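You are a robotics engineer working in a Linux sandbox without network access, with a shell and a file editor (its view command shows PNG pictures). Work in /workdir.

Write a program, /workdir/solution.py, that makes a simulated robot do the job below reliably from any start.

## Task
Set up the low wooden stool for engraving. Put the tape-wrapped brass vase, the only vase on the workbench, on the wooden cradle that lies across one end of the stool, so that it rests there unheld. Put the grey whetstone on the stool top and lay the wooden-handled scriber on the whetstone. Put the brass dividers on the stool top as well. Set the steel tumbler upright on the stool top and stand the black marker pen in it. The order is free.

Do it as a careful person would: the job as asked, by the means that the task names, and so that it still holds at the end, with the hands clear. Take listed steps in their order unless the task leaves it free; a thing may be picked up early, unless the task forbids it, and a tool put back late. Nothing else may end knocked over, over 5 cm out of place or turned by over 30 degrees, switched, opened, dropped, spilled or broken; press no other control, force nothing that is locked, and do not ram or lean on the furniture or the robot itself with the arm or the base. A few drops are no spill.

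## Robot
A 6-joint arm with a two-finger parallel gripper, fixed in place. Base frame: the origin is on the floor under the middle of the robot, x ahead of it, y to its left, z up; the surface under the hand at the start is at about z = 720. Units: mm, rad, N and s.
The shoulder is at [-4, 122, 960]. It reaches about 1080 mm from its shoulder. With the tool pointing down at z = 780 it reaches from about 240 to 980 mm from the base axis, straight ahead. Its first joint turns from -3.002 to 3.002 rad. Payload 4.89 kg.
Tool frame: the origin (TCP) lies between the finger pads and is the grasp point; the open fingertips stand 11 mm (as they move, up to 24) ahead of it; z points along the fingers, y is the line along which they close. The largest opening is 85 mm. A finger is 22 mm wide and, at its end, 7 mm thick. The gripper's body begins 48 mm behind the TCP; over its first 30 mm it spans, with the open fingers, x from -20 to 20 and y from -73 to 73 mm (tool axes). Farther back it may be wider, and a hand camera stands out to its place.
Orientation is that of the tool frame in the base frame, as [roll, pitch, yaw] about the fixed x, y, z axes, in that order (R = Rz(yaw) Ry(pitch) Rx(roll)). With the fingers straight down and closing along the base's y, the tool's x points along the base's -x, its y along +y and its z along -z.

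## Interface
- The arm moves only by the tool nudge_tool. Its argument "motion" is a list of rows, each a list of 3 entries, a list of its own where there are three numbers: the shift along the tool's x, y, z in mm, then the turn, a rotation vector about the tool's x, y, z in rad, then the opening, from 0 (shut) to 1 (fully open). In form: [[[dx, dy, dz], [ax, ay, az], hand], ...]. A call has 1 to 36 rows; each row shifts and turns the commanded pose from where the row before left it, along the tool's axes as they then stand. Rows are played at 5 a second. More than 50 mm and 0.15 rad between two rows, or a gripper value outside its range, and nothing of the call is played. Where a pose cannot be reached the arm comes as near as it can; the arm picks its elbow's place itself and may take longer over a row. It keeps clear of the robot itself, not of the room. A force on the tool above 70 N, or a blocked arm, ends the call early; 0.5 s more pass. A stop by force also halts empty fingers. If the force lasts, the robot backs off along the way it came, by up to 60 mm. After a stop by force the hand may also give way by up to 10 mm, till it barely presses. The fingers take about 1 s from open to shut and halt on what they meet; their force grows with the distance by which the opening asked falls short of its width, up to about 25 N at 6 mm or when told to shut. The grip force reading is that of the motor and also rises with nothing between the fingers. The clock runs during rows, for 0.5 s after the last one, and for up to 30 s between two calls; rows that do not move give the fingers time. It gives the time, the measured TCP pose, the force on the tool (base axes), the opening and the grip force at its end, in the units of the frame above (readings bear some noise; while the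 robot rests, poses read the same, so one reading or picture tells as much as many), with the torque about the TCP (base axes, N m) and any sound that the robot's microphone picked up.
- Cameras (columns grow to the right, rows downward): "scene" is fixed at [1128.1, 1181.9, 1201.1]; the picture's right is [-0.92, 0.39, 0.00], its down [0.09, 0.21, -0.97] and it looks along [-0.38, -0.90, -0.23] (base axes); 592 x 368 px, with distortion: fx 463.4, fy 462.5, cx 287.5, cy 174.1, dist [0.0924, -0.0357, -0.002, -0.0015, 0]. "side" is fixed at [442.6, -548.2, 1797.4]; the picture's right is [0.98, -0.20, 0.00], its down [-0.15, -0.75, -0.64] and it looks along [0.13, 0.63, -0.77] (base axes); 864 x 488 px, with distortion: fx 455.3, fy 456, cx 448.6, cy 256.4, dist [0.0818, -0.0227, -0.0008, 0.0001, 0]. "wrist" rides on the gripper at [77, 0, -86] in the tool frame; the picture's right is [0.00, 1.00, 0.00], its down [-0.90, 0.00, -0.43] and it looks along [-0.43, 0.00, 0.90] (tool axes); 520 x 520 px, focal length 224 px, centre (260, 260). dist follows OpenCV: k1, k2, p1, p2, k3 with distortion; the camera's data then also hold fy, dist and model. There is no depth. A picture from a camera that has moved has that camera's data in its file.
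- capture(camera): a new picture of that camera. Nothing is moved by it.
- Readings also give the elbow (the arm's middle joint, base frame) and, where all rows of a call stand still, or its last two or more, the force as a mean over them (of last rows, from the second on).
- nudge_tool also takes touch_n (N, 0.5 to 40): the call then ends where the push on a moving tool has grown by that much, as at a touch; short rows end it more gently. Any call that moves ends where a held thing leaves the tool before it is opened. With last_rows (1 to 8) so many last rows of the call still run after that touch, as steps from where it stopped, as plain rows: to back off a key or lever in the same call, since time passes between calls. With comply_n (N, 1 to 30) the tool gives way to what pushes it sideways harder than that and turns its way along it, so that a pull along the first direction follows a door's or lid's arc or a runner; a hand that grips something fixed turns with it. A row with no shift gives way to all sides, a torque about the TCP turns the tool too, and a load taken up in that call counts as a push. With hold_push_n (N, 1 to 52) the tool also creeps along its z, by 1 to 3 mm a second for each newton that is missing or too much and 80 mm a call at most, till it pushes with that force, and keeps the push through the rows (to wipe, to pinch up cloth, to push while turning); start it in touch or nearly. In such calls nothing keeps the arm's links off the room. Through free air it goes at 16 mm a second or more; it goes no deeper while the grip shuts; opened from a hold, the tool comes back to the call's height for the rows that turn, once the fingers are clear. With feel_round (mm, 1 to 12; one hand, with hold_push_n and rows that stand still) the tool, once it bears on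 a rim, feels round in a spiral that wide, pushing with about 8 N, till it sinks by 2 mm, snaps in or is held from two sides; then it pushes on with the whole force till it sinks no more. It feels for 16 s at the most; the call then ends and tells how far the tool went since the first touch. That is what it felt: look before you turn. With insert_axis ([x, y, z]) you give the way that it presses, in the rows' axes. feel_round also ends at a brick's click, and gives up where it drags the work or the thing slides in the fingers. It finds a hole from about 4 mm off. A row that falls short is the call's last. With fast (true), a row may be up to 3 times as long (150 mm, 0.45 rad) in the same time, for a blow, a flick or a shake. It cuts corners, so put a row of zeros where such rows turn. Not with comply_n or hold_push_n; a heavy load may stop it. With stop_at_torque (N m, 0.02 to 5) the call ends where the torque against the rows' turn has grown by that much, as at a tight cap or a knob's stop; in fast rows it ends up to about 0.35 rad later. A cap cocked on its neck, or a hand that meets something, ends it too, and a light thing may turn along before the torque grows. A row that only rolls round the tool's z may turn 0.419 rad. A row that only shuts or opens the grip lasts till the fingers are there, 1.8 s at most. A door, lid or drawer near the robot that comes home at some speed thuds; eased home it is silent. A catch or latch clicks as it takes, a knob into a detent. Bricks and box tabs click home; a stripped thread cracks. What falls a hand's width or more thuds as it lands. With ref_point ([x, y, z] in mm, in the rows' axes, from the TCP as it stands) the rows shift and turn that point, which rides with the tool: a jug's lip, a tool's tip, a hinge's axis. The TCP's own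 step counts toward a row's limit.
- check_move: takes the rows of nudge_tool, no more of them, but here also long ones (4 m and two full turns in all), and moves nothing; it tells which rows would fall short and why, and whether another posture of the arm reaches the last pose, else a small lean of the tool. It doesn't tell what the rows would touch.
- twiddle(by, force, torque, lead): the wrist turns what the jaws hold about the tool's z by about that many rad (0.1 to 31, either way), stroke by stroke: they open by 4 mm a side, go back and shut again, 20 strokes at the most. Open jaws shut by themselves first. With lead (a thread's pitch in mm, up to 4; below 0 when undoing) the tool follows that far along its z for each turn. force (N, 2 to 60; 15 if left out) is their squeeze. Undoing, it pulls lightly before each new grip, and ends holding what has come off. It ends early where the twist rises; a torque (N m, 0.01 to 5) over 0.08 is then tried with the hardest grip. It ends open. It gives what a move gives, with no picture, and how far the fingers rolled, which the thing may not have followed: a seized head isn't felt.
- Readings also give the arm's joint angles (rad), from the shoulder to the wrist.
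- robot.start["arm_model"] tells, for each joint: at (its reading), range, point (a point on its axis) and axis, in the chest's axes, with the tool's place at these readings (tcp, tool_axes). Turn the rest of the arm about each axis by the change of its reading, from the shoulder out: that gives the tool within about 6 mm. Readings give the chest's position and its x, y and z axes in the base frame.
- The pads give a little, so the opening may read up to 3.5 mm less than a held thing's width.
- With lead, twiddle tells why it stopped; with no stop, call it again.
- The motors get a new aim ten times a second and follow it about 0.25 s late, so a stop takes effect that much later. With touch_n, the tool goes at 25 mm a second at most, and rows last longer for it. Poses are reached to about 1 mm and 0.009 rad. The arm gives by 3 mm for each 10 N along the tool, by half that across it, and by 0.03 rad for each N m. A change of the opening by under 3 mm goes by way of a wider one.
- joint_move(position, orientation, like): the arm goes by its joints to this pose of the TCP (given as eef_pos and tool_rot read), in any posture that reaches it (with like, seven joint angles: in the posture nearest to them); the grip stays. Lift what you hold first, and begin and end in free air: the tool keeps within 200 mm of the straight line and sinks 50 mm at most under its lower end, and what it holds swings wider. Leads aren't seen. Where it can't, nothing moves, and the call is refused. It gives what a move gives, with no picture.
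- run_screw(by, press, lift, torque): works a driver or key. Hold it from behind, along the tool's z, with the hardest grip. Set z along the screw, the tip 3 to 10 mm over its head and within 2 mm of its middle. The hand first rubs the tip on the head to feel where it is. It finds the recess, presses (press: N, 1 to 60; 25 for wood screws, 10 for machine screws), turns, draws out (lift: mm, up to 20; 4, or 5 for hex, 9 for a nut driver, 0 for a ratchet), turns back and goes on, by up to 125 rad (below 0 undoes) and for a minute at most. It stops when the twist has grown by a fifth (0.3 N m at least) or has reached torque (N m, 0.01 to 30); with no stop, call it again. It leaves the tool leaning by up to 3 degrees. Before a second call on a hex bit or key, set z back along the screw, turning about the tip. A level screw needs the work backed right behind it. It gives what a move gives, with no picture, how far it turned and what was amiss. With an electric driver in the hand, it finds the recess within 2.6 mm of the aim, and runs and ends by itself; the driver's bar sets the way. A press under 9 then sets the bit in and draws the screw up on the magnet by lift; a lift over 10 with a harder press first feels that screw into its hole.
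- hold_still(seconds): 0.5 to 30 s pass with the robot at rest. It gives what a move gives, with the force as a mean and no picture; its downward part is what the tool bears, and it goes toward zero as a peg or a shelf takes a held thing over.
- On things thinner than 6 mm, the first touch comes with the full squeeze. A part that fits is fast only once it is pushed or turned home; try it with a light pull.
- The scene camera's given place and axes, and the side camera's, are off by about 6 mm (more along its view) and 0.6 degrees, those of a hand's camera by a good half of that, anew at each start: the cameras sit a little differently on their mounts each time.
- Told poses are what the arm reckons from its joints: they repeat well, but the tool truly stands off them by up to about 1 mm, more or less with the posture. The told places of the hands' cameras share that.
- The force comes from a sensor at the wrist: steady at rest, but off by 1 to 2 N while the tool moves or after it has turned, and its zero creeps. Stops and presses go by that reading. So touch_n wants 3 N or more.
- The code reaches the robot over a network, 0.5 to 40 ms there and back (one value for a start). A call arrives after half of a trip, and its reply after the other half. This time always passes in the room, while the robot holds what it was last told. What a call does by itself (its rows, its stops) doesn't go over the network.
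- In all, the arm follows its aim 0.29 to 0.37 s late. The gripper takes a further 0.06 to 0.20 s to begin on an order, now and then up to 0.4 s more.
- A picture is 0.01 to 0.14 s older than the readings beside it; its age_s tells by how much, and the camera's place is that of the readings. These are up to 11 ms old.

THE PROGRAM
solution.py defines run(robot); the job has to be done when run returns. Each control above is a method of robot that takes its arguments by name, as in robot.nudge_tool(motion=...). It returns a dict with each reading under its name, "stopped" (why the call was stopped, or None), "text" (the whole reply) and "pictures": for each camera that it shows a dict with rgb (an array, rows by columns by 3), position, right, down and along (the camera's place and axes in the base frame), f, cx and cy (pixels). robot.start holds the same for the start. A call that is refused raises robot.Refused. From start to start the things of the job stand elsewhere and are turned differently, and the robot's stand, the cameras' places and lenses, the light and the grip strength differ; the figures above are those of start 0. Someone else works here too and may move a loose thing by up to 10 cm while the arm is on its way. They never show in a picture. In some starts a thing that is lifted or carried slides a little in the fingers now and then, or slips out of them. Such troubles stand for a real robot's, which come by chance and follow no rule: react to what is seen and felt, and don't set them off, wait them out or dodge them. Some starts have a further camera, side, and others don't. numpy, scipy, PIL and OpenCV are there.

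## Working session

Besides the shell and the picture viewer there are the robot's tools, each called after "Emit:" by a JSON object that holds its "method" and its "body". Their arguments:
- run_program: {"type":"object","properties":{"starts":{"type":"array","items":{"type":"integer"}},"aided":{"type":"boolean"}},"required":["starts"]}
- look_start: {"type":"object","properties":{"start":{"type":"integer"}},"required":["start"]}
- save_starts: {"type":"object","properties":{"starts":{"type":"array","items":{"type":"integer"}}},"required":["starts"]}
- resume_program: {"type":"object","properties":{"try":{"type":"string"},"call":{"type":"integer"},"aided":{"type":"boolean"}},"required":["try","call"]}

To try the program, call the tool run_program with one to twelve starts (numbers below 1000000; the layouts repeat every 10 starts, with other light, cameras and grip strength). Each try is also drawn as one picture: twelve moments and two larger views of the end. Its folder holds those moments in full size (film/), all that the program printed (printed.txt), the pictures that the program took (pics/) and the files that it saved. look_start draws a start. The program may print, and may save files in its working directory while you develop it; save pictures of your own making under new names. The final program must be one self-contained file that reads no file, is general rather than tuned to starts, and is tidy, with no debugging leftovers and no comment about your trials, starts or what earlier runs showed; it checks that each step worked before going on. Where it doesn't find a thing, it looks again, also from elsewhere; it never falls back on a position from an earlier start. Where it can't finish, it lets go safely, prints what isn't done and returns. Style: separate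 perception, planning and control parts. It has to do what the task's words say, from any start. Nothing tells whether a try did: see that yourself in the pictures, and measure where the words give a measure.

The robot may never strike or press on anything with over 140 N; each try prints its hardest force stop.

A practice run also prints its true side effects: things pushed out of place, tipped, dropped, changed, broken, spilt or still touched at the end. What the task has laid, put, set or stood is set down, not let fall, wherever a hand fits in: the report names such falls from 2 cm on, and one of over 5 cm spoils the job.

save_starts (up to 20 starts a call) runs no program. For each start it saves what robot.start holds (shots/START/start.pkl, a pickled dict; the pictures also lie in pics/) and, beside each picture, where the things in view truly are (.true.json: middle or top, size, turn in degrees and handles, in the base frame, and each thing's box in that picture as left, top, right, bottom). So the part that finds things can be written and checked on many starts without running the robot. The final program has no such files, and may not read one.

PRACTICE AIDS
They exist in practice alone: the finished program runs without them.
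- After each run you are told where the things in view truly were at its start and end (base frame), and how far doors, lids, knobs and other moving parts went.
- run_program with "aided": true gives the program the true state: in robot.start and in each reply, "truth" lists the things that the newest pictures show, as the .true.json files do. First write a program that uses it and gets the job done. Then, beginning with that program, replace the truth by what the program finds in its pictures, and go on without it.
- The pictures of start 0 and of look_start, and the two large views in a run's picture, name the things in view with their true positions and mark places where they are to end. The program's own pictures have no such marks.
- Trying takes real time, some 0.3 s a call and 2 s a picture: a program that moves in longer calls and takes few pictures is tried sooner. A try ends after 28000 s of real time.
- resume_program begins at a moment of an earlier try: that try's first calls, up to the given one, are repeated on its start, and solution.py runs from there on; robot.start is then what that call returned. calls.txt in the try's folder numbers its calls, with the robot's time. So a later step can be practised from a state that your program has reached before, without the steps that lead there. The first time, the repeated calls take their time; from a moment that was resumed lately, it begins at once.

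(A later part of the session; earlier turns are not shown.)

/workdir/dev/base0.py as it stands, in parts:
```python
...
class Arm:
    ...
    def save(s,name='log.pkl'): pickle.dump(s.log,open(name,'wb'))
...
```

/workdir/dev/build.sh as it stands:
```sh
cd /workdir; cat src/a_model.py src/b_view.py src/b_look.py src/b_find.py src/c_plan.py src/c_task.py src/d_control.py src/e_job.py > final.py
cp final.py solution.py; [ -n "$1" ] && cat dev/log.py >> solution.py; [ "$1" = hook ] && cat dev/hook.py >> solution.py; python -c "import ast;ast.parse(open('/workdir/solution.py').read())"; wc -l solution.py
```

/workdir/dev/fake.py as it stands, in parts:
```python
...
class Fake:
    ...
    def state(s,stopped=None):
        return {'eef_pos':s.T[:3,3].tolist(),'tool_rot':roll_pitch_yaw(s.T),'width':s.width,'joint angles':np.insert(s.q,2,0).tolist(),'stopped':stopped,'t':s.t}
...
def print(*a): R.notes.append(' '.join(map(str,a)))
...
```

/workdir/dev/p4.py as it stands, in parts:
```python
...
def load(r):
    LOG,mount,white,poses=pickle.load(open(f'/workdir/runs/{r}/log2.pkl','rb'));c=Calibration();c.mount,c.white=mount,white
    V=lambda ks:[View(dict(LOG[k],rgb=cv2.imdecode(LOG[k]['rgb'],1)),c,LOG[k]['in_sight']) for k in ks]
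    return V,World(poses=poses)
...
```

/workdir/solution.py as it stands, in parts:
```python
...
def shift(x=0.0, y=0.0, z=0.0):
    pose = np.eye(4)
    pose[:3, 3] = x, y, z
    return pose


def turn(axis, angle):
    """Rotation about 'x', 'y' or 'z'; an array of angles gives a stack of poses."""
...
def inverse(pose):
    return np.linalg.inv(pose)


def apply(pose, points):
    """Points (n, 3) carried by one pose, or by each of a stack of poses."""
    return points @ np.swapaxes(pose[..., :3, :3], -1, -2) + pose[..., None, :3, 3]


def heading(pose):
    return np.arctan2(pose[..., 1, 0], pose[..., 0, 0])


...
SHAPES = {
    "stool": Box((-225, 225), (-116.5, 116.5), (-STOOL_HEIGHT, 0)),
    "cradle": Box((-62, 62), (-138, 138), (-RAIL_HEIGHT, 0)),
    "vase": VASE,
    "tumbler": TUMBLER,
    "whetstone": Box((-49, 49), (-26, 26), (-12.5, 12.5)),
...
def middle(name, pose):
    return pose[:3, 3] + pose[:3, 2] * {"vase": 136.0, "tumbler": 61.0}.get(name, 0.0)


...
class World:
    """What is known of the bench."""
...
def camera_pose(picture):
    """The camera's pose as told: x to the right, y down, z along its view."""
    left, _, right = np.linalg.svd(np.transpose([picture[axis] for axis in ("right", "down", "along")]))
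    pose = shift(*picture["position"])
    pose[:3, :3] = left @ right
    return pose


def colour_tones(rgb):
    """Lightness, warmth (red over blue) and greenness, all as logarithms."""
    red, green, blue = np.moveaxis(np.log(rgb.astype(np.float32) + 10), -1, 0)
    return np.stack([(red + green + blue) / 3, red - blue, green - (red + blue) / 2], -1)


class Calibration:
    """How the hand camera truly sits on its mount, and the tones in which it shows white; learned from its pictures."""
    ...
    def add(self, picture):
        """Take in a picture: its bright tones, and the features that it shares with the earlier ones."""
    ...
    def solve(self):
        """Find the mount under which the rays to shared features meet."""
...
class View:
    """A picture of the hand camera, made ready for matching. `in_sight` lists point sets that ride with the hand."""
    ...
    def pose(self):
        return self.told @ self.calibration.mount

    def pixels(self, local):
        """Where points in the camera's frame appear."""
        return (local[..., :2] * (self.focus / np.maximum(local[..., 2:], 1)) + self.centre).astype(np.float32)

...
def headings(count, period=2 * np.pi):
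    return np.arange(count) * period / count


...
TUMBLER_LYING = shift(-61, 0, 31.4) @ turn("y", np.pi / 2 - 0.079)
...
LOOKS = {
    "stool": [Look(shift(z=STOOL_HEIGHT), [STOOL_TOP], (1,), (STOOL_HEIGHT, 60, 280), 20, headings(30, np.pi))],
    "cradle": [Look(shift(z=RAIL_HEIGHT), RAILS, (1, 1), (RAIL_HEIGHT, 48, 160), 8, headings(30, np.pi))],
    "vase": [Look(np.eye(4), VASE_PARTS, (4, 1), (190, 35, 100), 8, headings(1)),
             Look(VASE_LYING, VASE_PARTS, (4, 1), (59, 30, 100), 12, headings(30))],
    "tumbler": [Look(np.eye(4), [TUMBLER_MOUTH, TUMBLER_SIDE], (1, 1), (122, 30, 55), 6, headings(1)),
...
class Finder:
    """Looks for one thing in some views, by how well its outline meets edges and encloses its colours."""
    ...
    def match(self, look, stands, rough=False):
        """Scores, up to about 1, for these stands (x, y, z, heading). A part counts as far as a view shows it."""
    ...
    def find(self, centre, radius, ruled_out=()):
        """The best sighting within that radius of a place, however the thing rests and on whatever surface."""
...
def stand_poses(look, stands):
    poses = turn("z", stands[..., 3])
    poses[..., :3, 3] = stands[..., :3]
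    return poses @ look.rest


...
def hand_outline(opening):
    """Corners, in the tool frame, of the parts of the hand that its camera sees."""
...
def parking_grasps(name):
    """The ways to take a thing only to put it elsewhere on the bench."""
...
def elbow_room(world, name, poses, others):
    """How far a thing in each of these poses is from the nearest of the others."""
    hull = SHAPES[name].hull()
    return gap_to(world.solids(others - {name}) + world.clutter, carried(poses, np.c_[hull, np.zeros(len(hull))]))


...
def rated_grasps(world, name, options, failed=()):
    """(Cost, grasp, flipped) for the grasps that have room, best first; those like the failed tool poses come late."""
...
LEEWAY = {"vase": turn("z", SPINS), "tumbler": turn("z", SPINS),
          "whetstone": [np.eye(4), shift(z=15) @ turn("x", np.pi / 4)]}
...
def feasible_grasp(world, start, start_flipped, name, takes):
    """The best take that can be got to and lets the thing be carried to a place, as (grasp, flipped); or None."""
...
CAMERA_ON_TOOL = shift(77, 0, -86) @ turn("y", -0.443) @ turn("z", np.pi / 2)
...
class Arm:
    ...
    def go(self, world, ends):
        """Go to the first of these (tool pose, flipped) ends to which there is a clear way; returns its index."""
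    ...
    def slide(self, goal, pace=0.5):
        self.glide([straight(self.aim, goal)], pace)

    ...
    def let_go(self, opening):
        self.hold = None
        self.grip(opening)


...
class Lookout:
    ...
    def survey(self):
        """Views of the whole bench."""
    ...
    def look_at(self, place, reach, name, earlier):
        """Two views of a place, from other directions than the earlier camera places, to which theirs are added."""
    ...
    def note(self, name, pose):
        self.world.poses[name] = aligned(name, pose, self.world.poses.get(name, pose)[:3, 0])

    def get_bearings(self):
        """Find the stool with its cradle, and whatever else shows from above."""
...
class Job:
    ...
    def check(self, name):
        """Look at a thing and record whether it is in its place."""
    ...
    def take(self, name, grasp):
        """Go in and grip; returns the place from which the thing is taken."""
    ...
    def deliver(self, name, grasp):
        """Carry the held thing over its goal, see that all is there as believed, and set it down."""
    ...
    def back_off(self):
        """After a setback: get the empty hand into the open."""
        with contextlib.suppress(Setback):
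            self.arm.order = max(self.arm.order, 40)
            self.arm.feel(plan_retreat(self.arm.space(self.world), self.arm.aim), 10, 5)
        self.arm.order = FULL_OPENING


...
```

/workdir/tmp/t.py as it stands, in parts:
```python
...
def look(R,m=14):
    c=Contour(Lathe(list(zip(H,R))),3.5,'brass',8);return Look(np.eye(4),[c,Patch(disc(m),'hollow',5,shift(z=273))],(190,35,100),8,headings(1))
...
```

View /tmp/m.png

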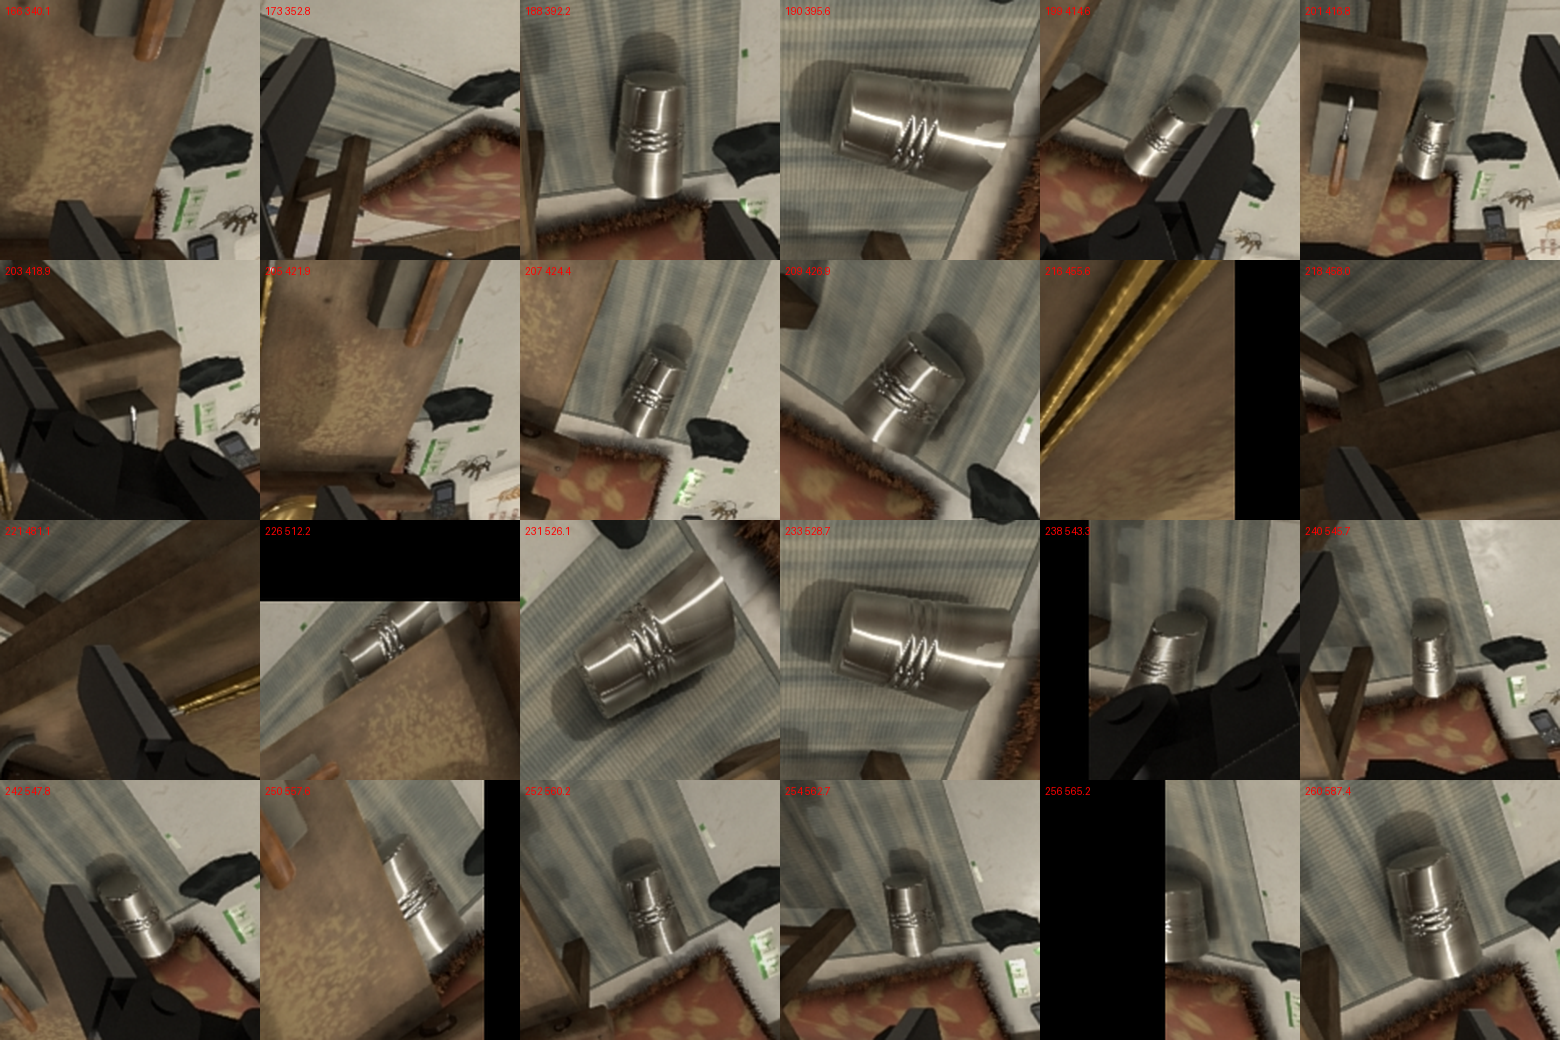

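```bash
cd /workdir && ls dev; echo; cat dev/p6.py; echo ------; cat dev/log.py; echo -----; cat dev/show.py; grep -l "tumbler: it slipped" runs/*/printed.txt
```

```text
base0.py
build.sh
cal0.py
cam.py
chk.py
dbg1.py
ds.py
e1.py
e10.py
e11.py
e12.py
e13.py
e2.py
e3.py
e4.py
e5.py
e6.py
e60.py
e61.py
e7.py
e8.py
e9.py
ed.py
ex1.py
ex2.py
ex3.py
ex4.py
ex5.py
ex6.py
ex7.py
ex8.py
f1.py
fake.py
feas.py
feas2.py
good_033.py
hand.py
hook.py
hook2.py
log.py
mem.py
mont.py
p1.py
p2.py
p2sum.py
p3.py
p4.py
p5.py
p6.py
p7.py
p8.py
prof.py
prof2.py
show.py
stand.py
summ.py
t1.py
t2.py
t3.py
where.py

# re-run logged tumbler finds / tracks with a given build
import pickle,sys,re,glob,time
exec(open(sys.argv[1]).read())
np.set_printoptions(precision=0,suppress=True)
name=sys.argv[2];key={'tumbler':'tumbler','vase':'brass vase'}[name]
for r in sys.argv[3:]:
    LOG,mount,white,poses=pickle.load(open(f'/workdir/runs/{r}/log2.pkl','rb'));c=Calibration();c.mount,c.white=mount,white
    V=lambda ks:[View(dict(LOG[k],rgb=cv2.imdecode(LOG[k]['rgb'],1)),c,LOG[k]['in_sight']) for k in ks]
    out=[]
    for m in re.finditer(r'(find|track) %s pic(\d+) n(\d+)'%name,open(f'/workdir/runs/{r}/out.txt').read()):
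        k,n=int(m[2]),int(m[3])
        if n>2: continue
        t=[t for t in LOG[k]['truth'] if key in t['name']]
        if not t: continue
        T=np.array(t[0]['centre']);w=World(poses={a:poses[a] for a in('stool','cradle')})
        s=Finder(w,name,V(range(k-n+1,k+1))).find(T+(9,-7,0),120)
        out.append(f"{k}n{n}t{t[0]['tilt']}:{s.score:.2f}/{np.linalg.norm((middle(name,s.pose)-T)[:2]):.0f}" if s.pose is not None else f'{k}none')
    print(r,' '.join(out),flush=True)
------


# ---------------- development log (not part of the final program) ----------------
import builtins, pickle, time, traceback
np.set_printoptions(precision=1,suppress=True,linewidth=220)
OUT=open('out.txt','w');LOG=[];TRUTH={};T0=time.time();CTX=[''];LAST=[None]
def note(*a): builtins.print(*a,file=OUT,flush=True)
def print(*a): builtins.print(*a);note('>>>',*a)
KEYS={'vase':'brass vase','tumbler':'tumbler','stool':'stool top','cradle':'vase cradle','whetstone':'whetstone','scriber':'scriber','dividers':'brass dividers','pen':'marker pen'}
def take_truth(things):
    for t in things or ():
        for n,k in KEYS.items():
            if k in t['name']:
                c=np.array(t.get('centre',t.get('top')),float);y=np.radians(t.get('yaw',0))
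                if n=='stool': c=(shift(*c)@turn('z',y-np.pi/2)@shift(66))[:3,3]
                if n=='cradle': c=(shift(*c)@turn('z',y-np.pi/2)@shift(-21,-2,19))[:3,3]
                if n in TRUTH and np.linalg.norm(TRUTH[n][0]-c)>6 and n not in CTX[0]: note('      !! truth moved',n,TRUTH[n][0],c,'tilt',t.get('tilt'))
                TRUTH[n]=(c,t.get('yaw'),t.get('tilt'))
def vs(n,P):
    if P is None: return 'None'
    m=middle(n,P);s=f'{m} up {P[2,2]:.1f}'
    if n in TRUTH:
        d=m-TRUTH[n][0];s+=f' err {d} tilt {TRUTH[n][2]}'+(' BAD' if np.linalg.norm(d)>9 and n!='pen' or np.linalg.norm(d)>18 else '')
    return s
def wrapm(cls,name,after):
    f=getattr(cls,name)
    def g(self,*a,**k):
        t=time.time()
        try: r=f(self,*a,**k)
        except Setback as e:
            if name in('go','play'): note(f'    {name} raised',e,self.tool[:3,3],'w',self.width)
            raise
        after(self,r,time.time()-t,*a,**k);return r
    setattr(cls,name,g)
def _pic(self,r,t):
    LOG.append(dict(r[0],cam='wrist',tag=f'{len(LOG)}',tool=self.tool,truth=LAST[0],width=self.width,in_sight=r[1]))
    if self.hold and self.hold.name in TRUTH: note('    in hand off',middle(self.hold.name,self.tool@self.hold.pose)-TRUTH[self.hold.name][0],'tilt',TRUTH[self.hold.name][2],'w',self.width)
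wrapm(Arm,'picture',_pic)
SC=[]
wrapm(Finder,'scan',lambda s,r,t,*a:SC.append(r.score))
wrapm(Finder,'find',lambda s,r,t,c,rad,*a:note(f'    find {s.name} pic{len(LOG)-1} n{len(s.views)} r{rad:.0f} score {r.score:.2f}',vs(s.name,r.pose),f'{t:.0f}s'))
wrapm(Finder,'track',lambda s,r,t:note(f'    track {s.name} pic{len(LOG)-1} n{len(s.views)} near {SC[-2]:.2f} far {SC[-1]:.2f}',vs(s.name,r)))
wrapm(Arm,'feel',lambda s,r,t,g,*a,**k:note('    feel',r,'off',s.tool[:3,3]-g[:3,3],'F',s.state['wrist_force'],'w',s.width))
wrapm(Arm,'grip',lambda s,r,t,o:note('    grip',o,'->',r,'at',s.tool[:3,3]))
wrapm(Arm,'go',lambda s,r,t,w,e:note('    go',r,s.tool[:3,3],'z',s.tool[:3,2],'flip' if s.flipped else '',f"t{s.state['t']:.0f} {t:.0f}s") if s.hold or t>8 or r else None)
wrapm(Arm,'play',lambda s,r,t,p,**k:note('    STOP',r,s.tool[:3,3]) if r and 'touch_n' not in k else None)
wrapm(Job,'approach',lambda s,r,t,n:note('    grasp cost',r.cost,'open',r.opening,'z',s.arm.tool[:3,2],'q',s.arm.joints,f'{t:.0f}s'))
_attempt=Job.attempt
def attempt(self,name):
    CTX[0]='';note(f"== {name} try {self.tries[name]+1} t{self.arm.state['t']:.0f} real {time.time()-T0:.0f}");_attempt(self,name)
Job.attempt=attempt
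_take=Job.take
def take(self,name,g): CTX[0]=name;return _take(self,name,g)
Job.take=take
_init=Job.__init__
def init(self,robot): _init(self,robot);JOB.append(self)
JOB=[];Job.__init__=init
_run=run
def run(robot):
    take_truth(robot.start.get('truth'))
    class Spy:
        def __getattr__(s,k): return getattr(real,k)
        def capture(s,**k):
            r=real.capture(**k);LAST[0]=r.get('truth');take_truth(LAST[0]);return r
    real=robot;robot=Spy()
    try: _run(robot)
    except Exception: print(traceback.format_exc()[-900:])
    c=JOB[0].lookout.calibration;note('end real',round(time.time()-T0),'t',JOB[0].arm.state['t'],{n:middle(n,p) for n,p in JOB[0].world.poses.items()})
    for d in LOG: d['rgb']=cv2.imencode('.png',d['rgb'])[1]
    pickle.dump((LOG,c.mount,c.white,JOB[0].world.poses),open('log2.pkl','wb'))
-----
import pickle,cv2,numpy as np,sys
out=[];cache={}
for a in sys.argv[2:]:
    r,k=a.split(':')
    if r not in cache: cache[r]=pickle.load(open(f'/workdir/runs/{r}/log2.pkl','rb'))[0]
    im=cv2.imdecode(cache[r][int(k)]['rgb'],1)[...,::-1].copy()[:420];cv2.putText(im,a,(5,20),0,.6,(0,0,255),2);out.append(cv2.resize(im,None,fx=.8,fy=.8,interpolation=cv2.INTER_AREA))
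n=int(sys.argv[1]);out+=[out[0]*0]*(-len(out)%n)
cv2.imwrite('/tmp/m.png',np.vstack([np.hstack(out[i:i+n]) for i in range(0,len(out),n)]))
runs/020_start1/printed.txt
runs/020_start15/printed.txt
runs/021_start33/printed.txt
runs/021_start34/printed.txt
runs/021_start36/printed.txt
runs/021_start39/printed.txt
runs/024_start32/printed.txt
runs/024_start41/printed.txt
runs/027_start32/printed.txt
runs/032_start62/printed.txt
runs/033_start76/printed.txt
```

```bash
cd /workdir && cat dev/hook.py | head -50; cat dev/hook2.py | head -50; python - <<'EOF'
import pickle,glob,numpy as np,collections
for f in sorted(glob.glob('runs/*/log2.pkl')):
    LOG=pickle.load(open(f,'rb'))[0];d=collections.OrderedDict()
    for k,p in enumerate(LOG):
        for t in p.get('truth') or []:
            if 'tumbler' in t['name'] and (t.get('tilt') or 0)>45: d.setdefault((tuple(np.round(np.array(t['centre'])/5)*5),t['tilt']),[]).append(k);last=t
    if d: print(f,[(tuple(map(int,a[0])),a[1],v[0],v[-1],len(v)) for a,v in d.items()])
print(last)
EOF
```

```text
# ---------------- practice only: the hand lets each thing go once on its way, to exercise the recovery ----------------
_run2=run
def run(robot):
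    rng=np.random.default_rng(int(robot.start['pictures']['wrist']['rgb'].sum()))
    plan={n:rng.uniform(lo,1.0) for n,lo in (('whetstone',.3),('scriber',.3),('dividers',.4),('tumbler',.55),('pen',.3))}
    left=[None]
    _glide=Arm.glide
    def glide(s,legs,pace):
        legs=list(legs)
        if s.hold and pace==0.6 and s.hold.name in plan:
            n=s.hold.name;total=sum(len(p) for leg in legs for p in s.paced(leg,pace));left[0]=max(3,int(plan.pop(n)*total))
        try: _glide(s,legs,pace)
        finally: left[0]=None
    Arm.glide=glide
    class Drop:
        def __getattr__(s,k): return getattr(robot,k)
        def nudge_tool(s,motion,**k):
            if left[0] is None: return robot.nudge_tool(motion=motion,**k)
            if left[0]>len(motion): left[0]-=len(motion);return robot.nudge_tool(motion=motion,**k)
            motion=motion[:left[0]];left[0]=None;z=[0,0,0]
            for row in motion[-2:]: row[2]=min(1.0,(JOB[0].arm.width+25)/85)
            r=robot.nudge_tool(motion=motion,**k);note('    HOOK drop',r['eef_pos'])
            robot.nudge_tool(motion=[[z,z,motion[-1][2]]]*5)
            return robot.nudge_tool(motion=[[z,z,0.0]]*6)
    _run2(Drop())

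# practice prelude: stand the whetstone on its long edge, then do only whetstone and scriber
def _edge_run(self):
    w,arm=self.world,self.arm
    self.lookout.get_bearings();self.done.update(('vase','dividers','tumbler','pen'))
    self.check('whetstone');P=w.poses['whetstone'].copy();g=self.approach('whetstone');o=self.take('whetstone',g);arm.slide(o.above,0.3)
    ends=[]
    for fl in(True,False):
        for sp in SPINS[::2]:
            for s in(1,-1):
                T=shift(P[0,3],P[1,3],720+75)@turn('z',sp)@turn('x',s*np.radians(86))@inverse(arm.hold.pose)
                r=min(Space(w,fl,60,arm.hold).room(T[None])[0],Space(w,fl,60,arm.hold,touching=()).room((shift(z=-35)@T)[None])[0],Space(w,fl,60,touching=('whetstone',)).room((shift(z=-35)@T@shift(z=-70))[None])[0])
                if r>2: ends.append((-r,T,fl))
    ends=[e[1:] for e in sorted(ends,key=lambda e:e[0])]
    arm.go(w,ends);arm.feel(shift(z=-60)@arm.aim,3,2,expected=60);arm.slide(shift(z=1)@arm.aim);arm.let_go(55);arm.slide(arm.aim@shift(z=-70),0.1);arm.slide(shift(z=100)@arm.aim)
    arm.order=FULL_OPENING;w.poses['whetstone']=P;self.lost.add('whetstone')
    while self.due(): self.attempt(self.due()[0])
Job.run=_edge_run
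runs/021_start30/log2.pkl [((840, 730, 755), 86, 56, 69, 14)]
runs/021_start33/log2.pkl [((695, 275, 760), 86, 53, 129, 77)]
runs/021_start36/log2.pkl [((865, 370, 755), 86, 70, 74, 5), ((865, 380, 755), 86, 75, 80, 6), ((685, 460, 755), 86, 81, 83, 3)]
runs/024_start32/log2.pkl [((45, 790, 755), 86, 44, 48, 5), ((55, 625, 780), 180, 49, 62, 14)]
runs/024_start41/log2.pkl [((720, 480, 760), 84, 39, 43, 5), ((375, 385, 755), 86, 44, 46, 3)]
runs/025_start32/log2.pkl [((55, 625, 780), 180, 0, 23, 24), ((-690, 555, 35), 86, 24, 120, 97)]
runs/026_start32/log2.pkl [((55, 625, 780), 180, 0, 34, 35)]
runs/027_start32/log2.pkl [((55, 625, 780), 180, 0, 23, 24), ((55, 630, 755), 86, 24, 32, 9), ((100, 710, 755), 86, 33, 37, 5)]
{'name': 'steel tumbler', 'centre': [100.0, 710.0, 757.0], 'size': [83.0, 81.0, 122.0], 'yaw': 39.0, 'tilt': 86, 'foot_top_z': [700.0, 813.0]}
```

```bash
cd /workdir && cat > dev/l76.py <<'EOF'
import sys,json,glob,pickle
exec(open(sys.argv[1]).read())
from PIL import Image
np.set_printoptions(precision=2,suppress=True,linewidth=200)
def shot(f):
    p=json.load(open(f[:-3]+'json'));p['rgb']=np.array(Image.open(f).convert('RGB'))
    T=camera_pose(p)@inverse(CAMERA_ON_TOOL);return p,[apply(T,x) for x in hand_outline(85.)]
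fs=sorted(glob.glob('runs/033_start76/pics/*_wrist.png'))
c=Calibration()
for f in fs[1:18]: c.add(shot(f)[0])
c.solve();print(c.white,c.mount[:3,3])
V=lambda ks:[View(s[0],c,s[1]) for s in (shot(f'runs/033_start76/pics/{k}_wrist.png') for k in ks)]
w=World(poses={'stool':shift(826,-154,975),'cradle':shift(978,-144,1013),'vase':shift(979,-144,1013)})
T=np.array([939,71,760.])
for ks in ([188,190],[188],[190],[231,233],[260,262],[192,194,196,199,201,203,205,207,209,211,213]):
    F=Finder(w,'tumbler',V(ks))
    for cen,r in((T,30),((800,20,720),325 if len(ks)<3 else 600)):
        s=F.find(np.array(cen),r);print(ks[:2],r,round(s.score,3),middle('tumbler',s.pose).round(),s.pose[:3,2])
v=V([188,190,231,233,260,262])
F=Finder(w,'tumbler',v);P=F.find(T,30).pose;print(P)
rows=[]
for x in v:
    u=x.pixels(apply(inverse(x.pose),T[None]))[0].astype(int);t=colour_tones(x.rgb)-x.white
    ims=[x.rgb.copy(),(F.likenesses[x,'steel']*255),(t[...,1]+.1)*600,(t[...,2]+.04)*2500,np.linalg.norm(x.edges[False],axis=-1)*255]
    ims=[np.clip(np.dstack([i]*3) if i.ndim==2 else i,0,255).astype(np.uint8) for i in ims]
    rows.append(np.vstack([cv2.resize(cv2.getRectSubPix(i,(130,130),tuple(map(float,u))),(260,260)) for i in ims]))
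Image.fromarray(np.hstack(rows)).save('/tmp/m.png')
EOF
export OMP_NUM_THREADS=1 OPENBLAS_NUM_THREADS=1; python dev/l76.py solution.py
```

```text
[5.11 0.15 0.03] [1.58 0.9  1.76]
[188, 190] 30 0.196 [941.  74. 761.] [ 1.   -0.05  0.08]
[188, 190] 325 0.237 [ 736. -222. 1011.] [0.02 1.   0.08]
[188] 30 0.177 [955.  75. 756.] [ 1.   -0.04  0.08]
[188] 325 0.302 [933. -10. 781.] [ 0.  0. -1.]
[190] 30 0.242 [940.  73. 761.] [ 1.   -0.01  0.08]
[190] 325 0.253 [ 740. -180. 1011.] [0.03 1.   0.08]
[231, 233] 30 0.211 [939.  74. 761.] [ 1.   -0.05  0.08]
[231, 233] 325 0.215 [ 735. -242. 1011.] [0.02 1.   0.08]
[260, 262] 30 0.154 [968.  78. 756.] [-0.99  0.06  0.08]
[260, 262] 325 0.232 [ 684. -107. 1016.] [-0.99 -0.08  0.08]
[192, 194] 30 0.136 [953.  74. 761.] [ 1.   -0.05  0.08]
[192, 194] 600 0.221 [ 995. -303.  756.] [-0.99 -0.07  0.08]
[[  0.08   0.06   1.   878.45]
 [ -0.     1.    -0.06  77.9 ]
 [ -1.     0.     0.08 756.4 ]
 [  0.     0.     0.     1.  ]]
```

View /tmp/m.png

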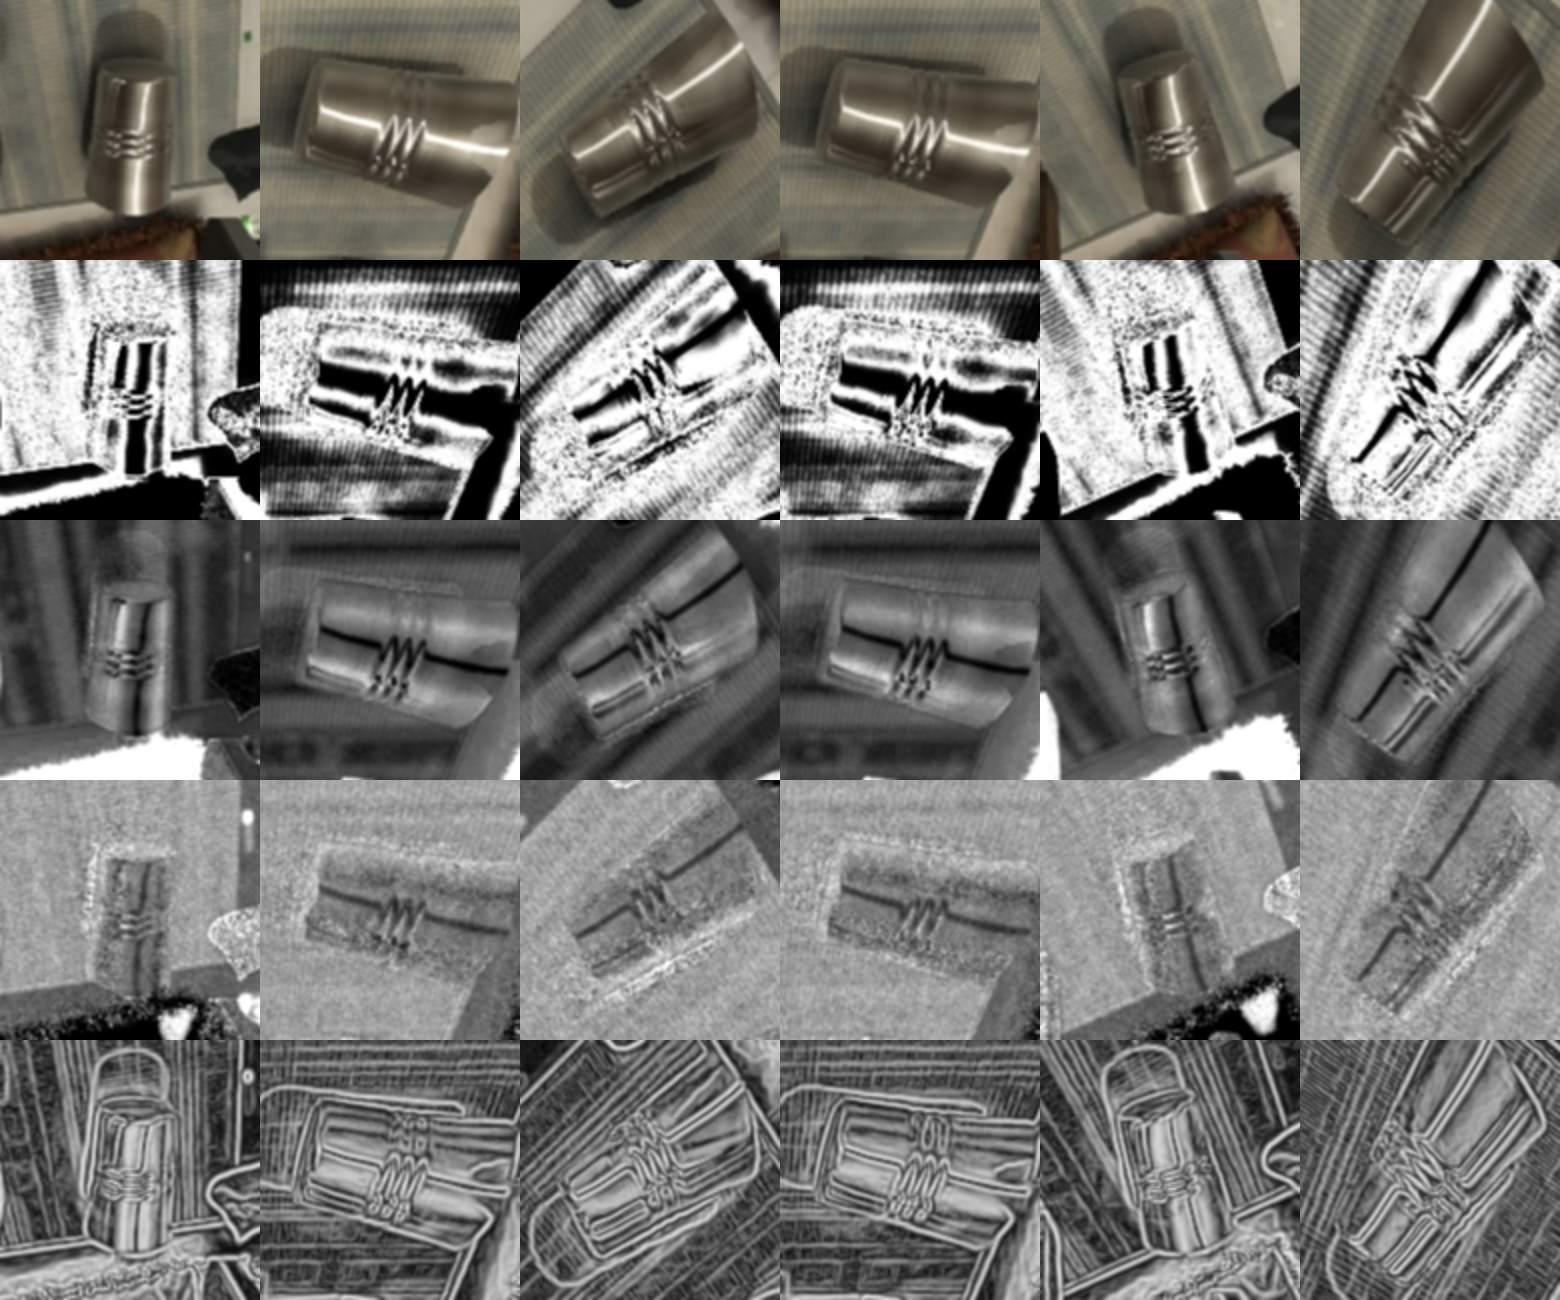

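```bash
cd /workdir && cat > dev/hook3.py <<'EOF'


# practice only: lay the tumbler down at various places and take pictures of it
def _collect(self):
    w,arm,L=self.world,self.arm,self.lookout
    rng=np.random.default_rng(int(arm.state['pictures']['wrist']['rgb'].sum()))
    L.get_bearings();self.check('tumbler');CASES=[]
    def choose():
        S=w.poses['stool'];out=[]
        while len(out)<6:
            u=rng.uniform()
            x,y,z=((rng.uniform(-270,130),rng.uniform(190,350),724) if u<.72 else (rng.uniform(-380,-300),rng.uniform(-150,300),722) if u<.86 else (rng.uniform(-130,-20),rng.uniform(-40,-10),975))
            P=shift(*(S@shift(x,y))[:2,3],z)@turn('z',rng.uniform(-np.pi,np.pi))@TUMBLER_LYING
            if elbow_room(w,'tumbler',P[None],set(SHAPES)-({'stool'} if z>900 else set()))[0]>25: out.append(P)
        return np.array([P@l for P in out for l in LEEWAY['tumbler']]),np.repeat(np.arange(6)*300.,36)
    for case in range(4):
        try:
            CTX[0]='tumbler';plan=None
            for _ in range(3):
                parking=choose()
                takes=[(c,replace(g,parking=parking),f) for c,g,f in rated_grasps(w,'tumbler',parking_grasps('tumbler'))]
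                plan=feasible_grasp(w,arm.aim,arm.flipped,'tumbler',takes)
                if plan: break
            if not plan: note('no plan');break
            g,fl=plan;arm.order=g.opening;arm.go(w,[(w.poses['tumbler']@g.ready,fl)])
            o=self.take('tumbler',g);arm.slide(o.above,0.3);arm.hold=replace(arm.hold,upright=False);self.deliver('tumbler',g)
        except Setback as e:
            print('case',case,e)
            if arm.hold: arm.let_go(85)
            self.back_off()
        try:
            arm.robot.hold_still(seconds=6)
            c=TRUTH['tumbler'][0] if 'tumbler' not in w.poses else middle('tumbler',w.poses['tumbler'])
            a=len(LOG);L.look_at(c+(*rng.normal(0,70,2),0),350,'tumbler',[]);b=len(LOG);L.survey();d=len(LOG)
            c=TRUTH['tumbler'][0]
            if c[2]<700: break
            v=L.look_at(c,240,'tumbler',[]);c=TRUTH['tumbler'][0]
            F=Finder(w,'tumbler',v);t=TRUTH['tumbler'][2];look=LOOKS['tumbler'][0 if t<45 else 1 if t<135 else 2]
            st=np.array([(c[0],c[1],c[2]-(36.2 if 45<t<135 else 61),h) for h in headings(120)])
            P=stand_poses(look,st[F.match(look,st).argmax()]);w.poses['tumbler']=P
            CASES.append((a,b,d,len(LOG),P,dict(w.poses)));print('case',case,c,t,np.degrees(heading(P@inverse(look.rest))).round())
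            pickle.dump(CASES,open('cases.pkl','wb'))
        except Setback as e: print('look',e);break
Job.run=_collect
EOF
bash dev/build.sh log && cat dev/hook3.py >> solution.py && python -c "import ast;ast.parse(open('solution.py').read())"
```

```text
1847 solution.py
```

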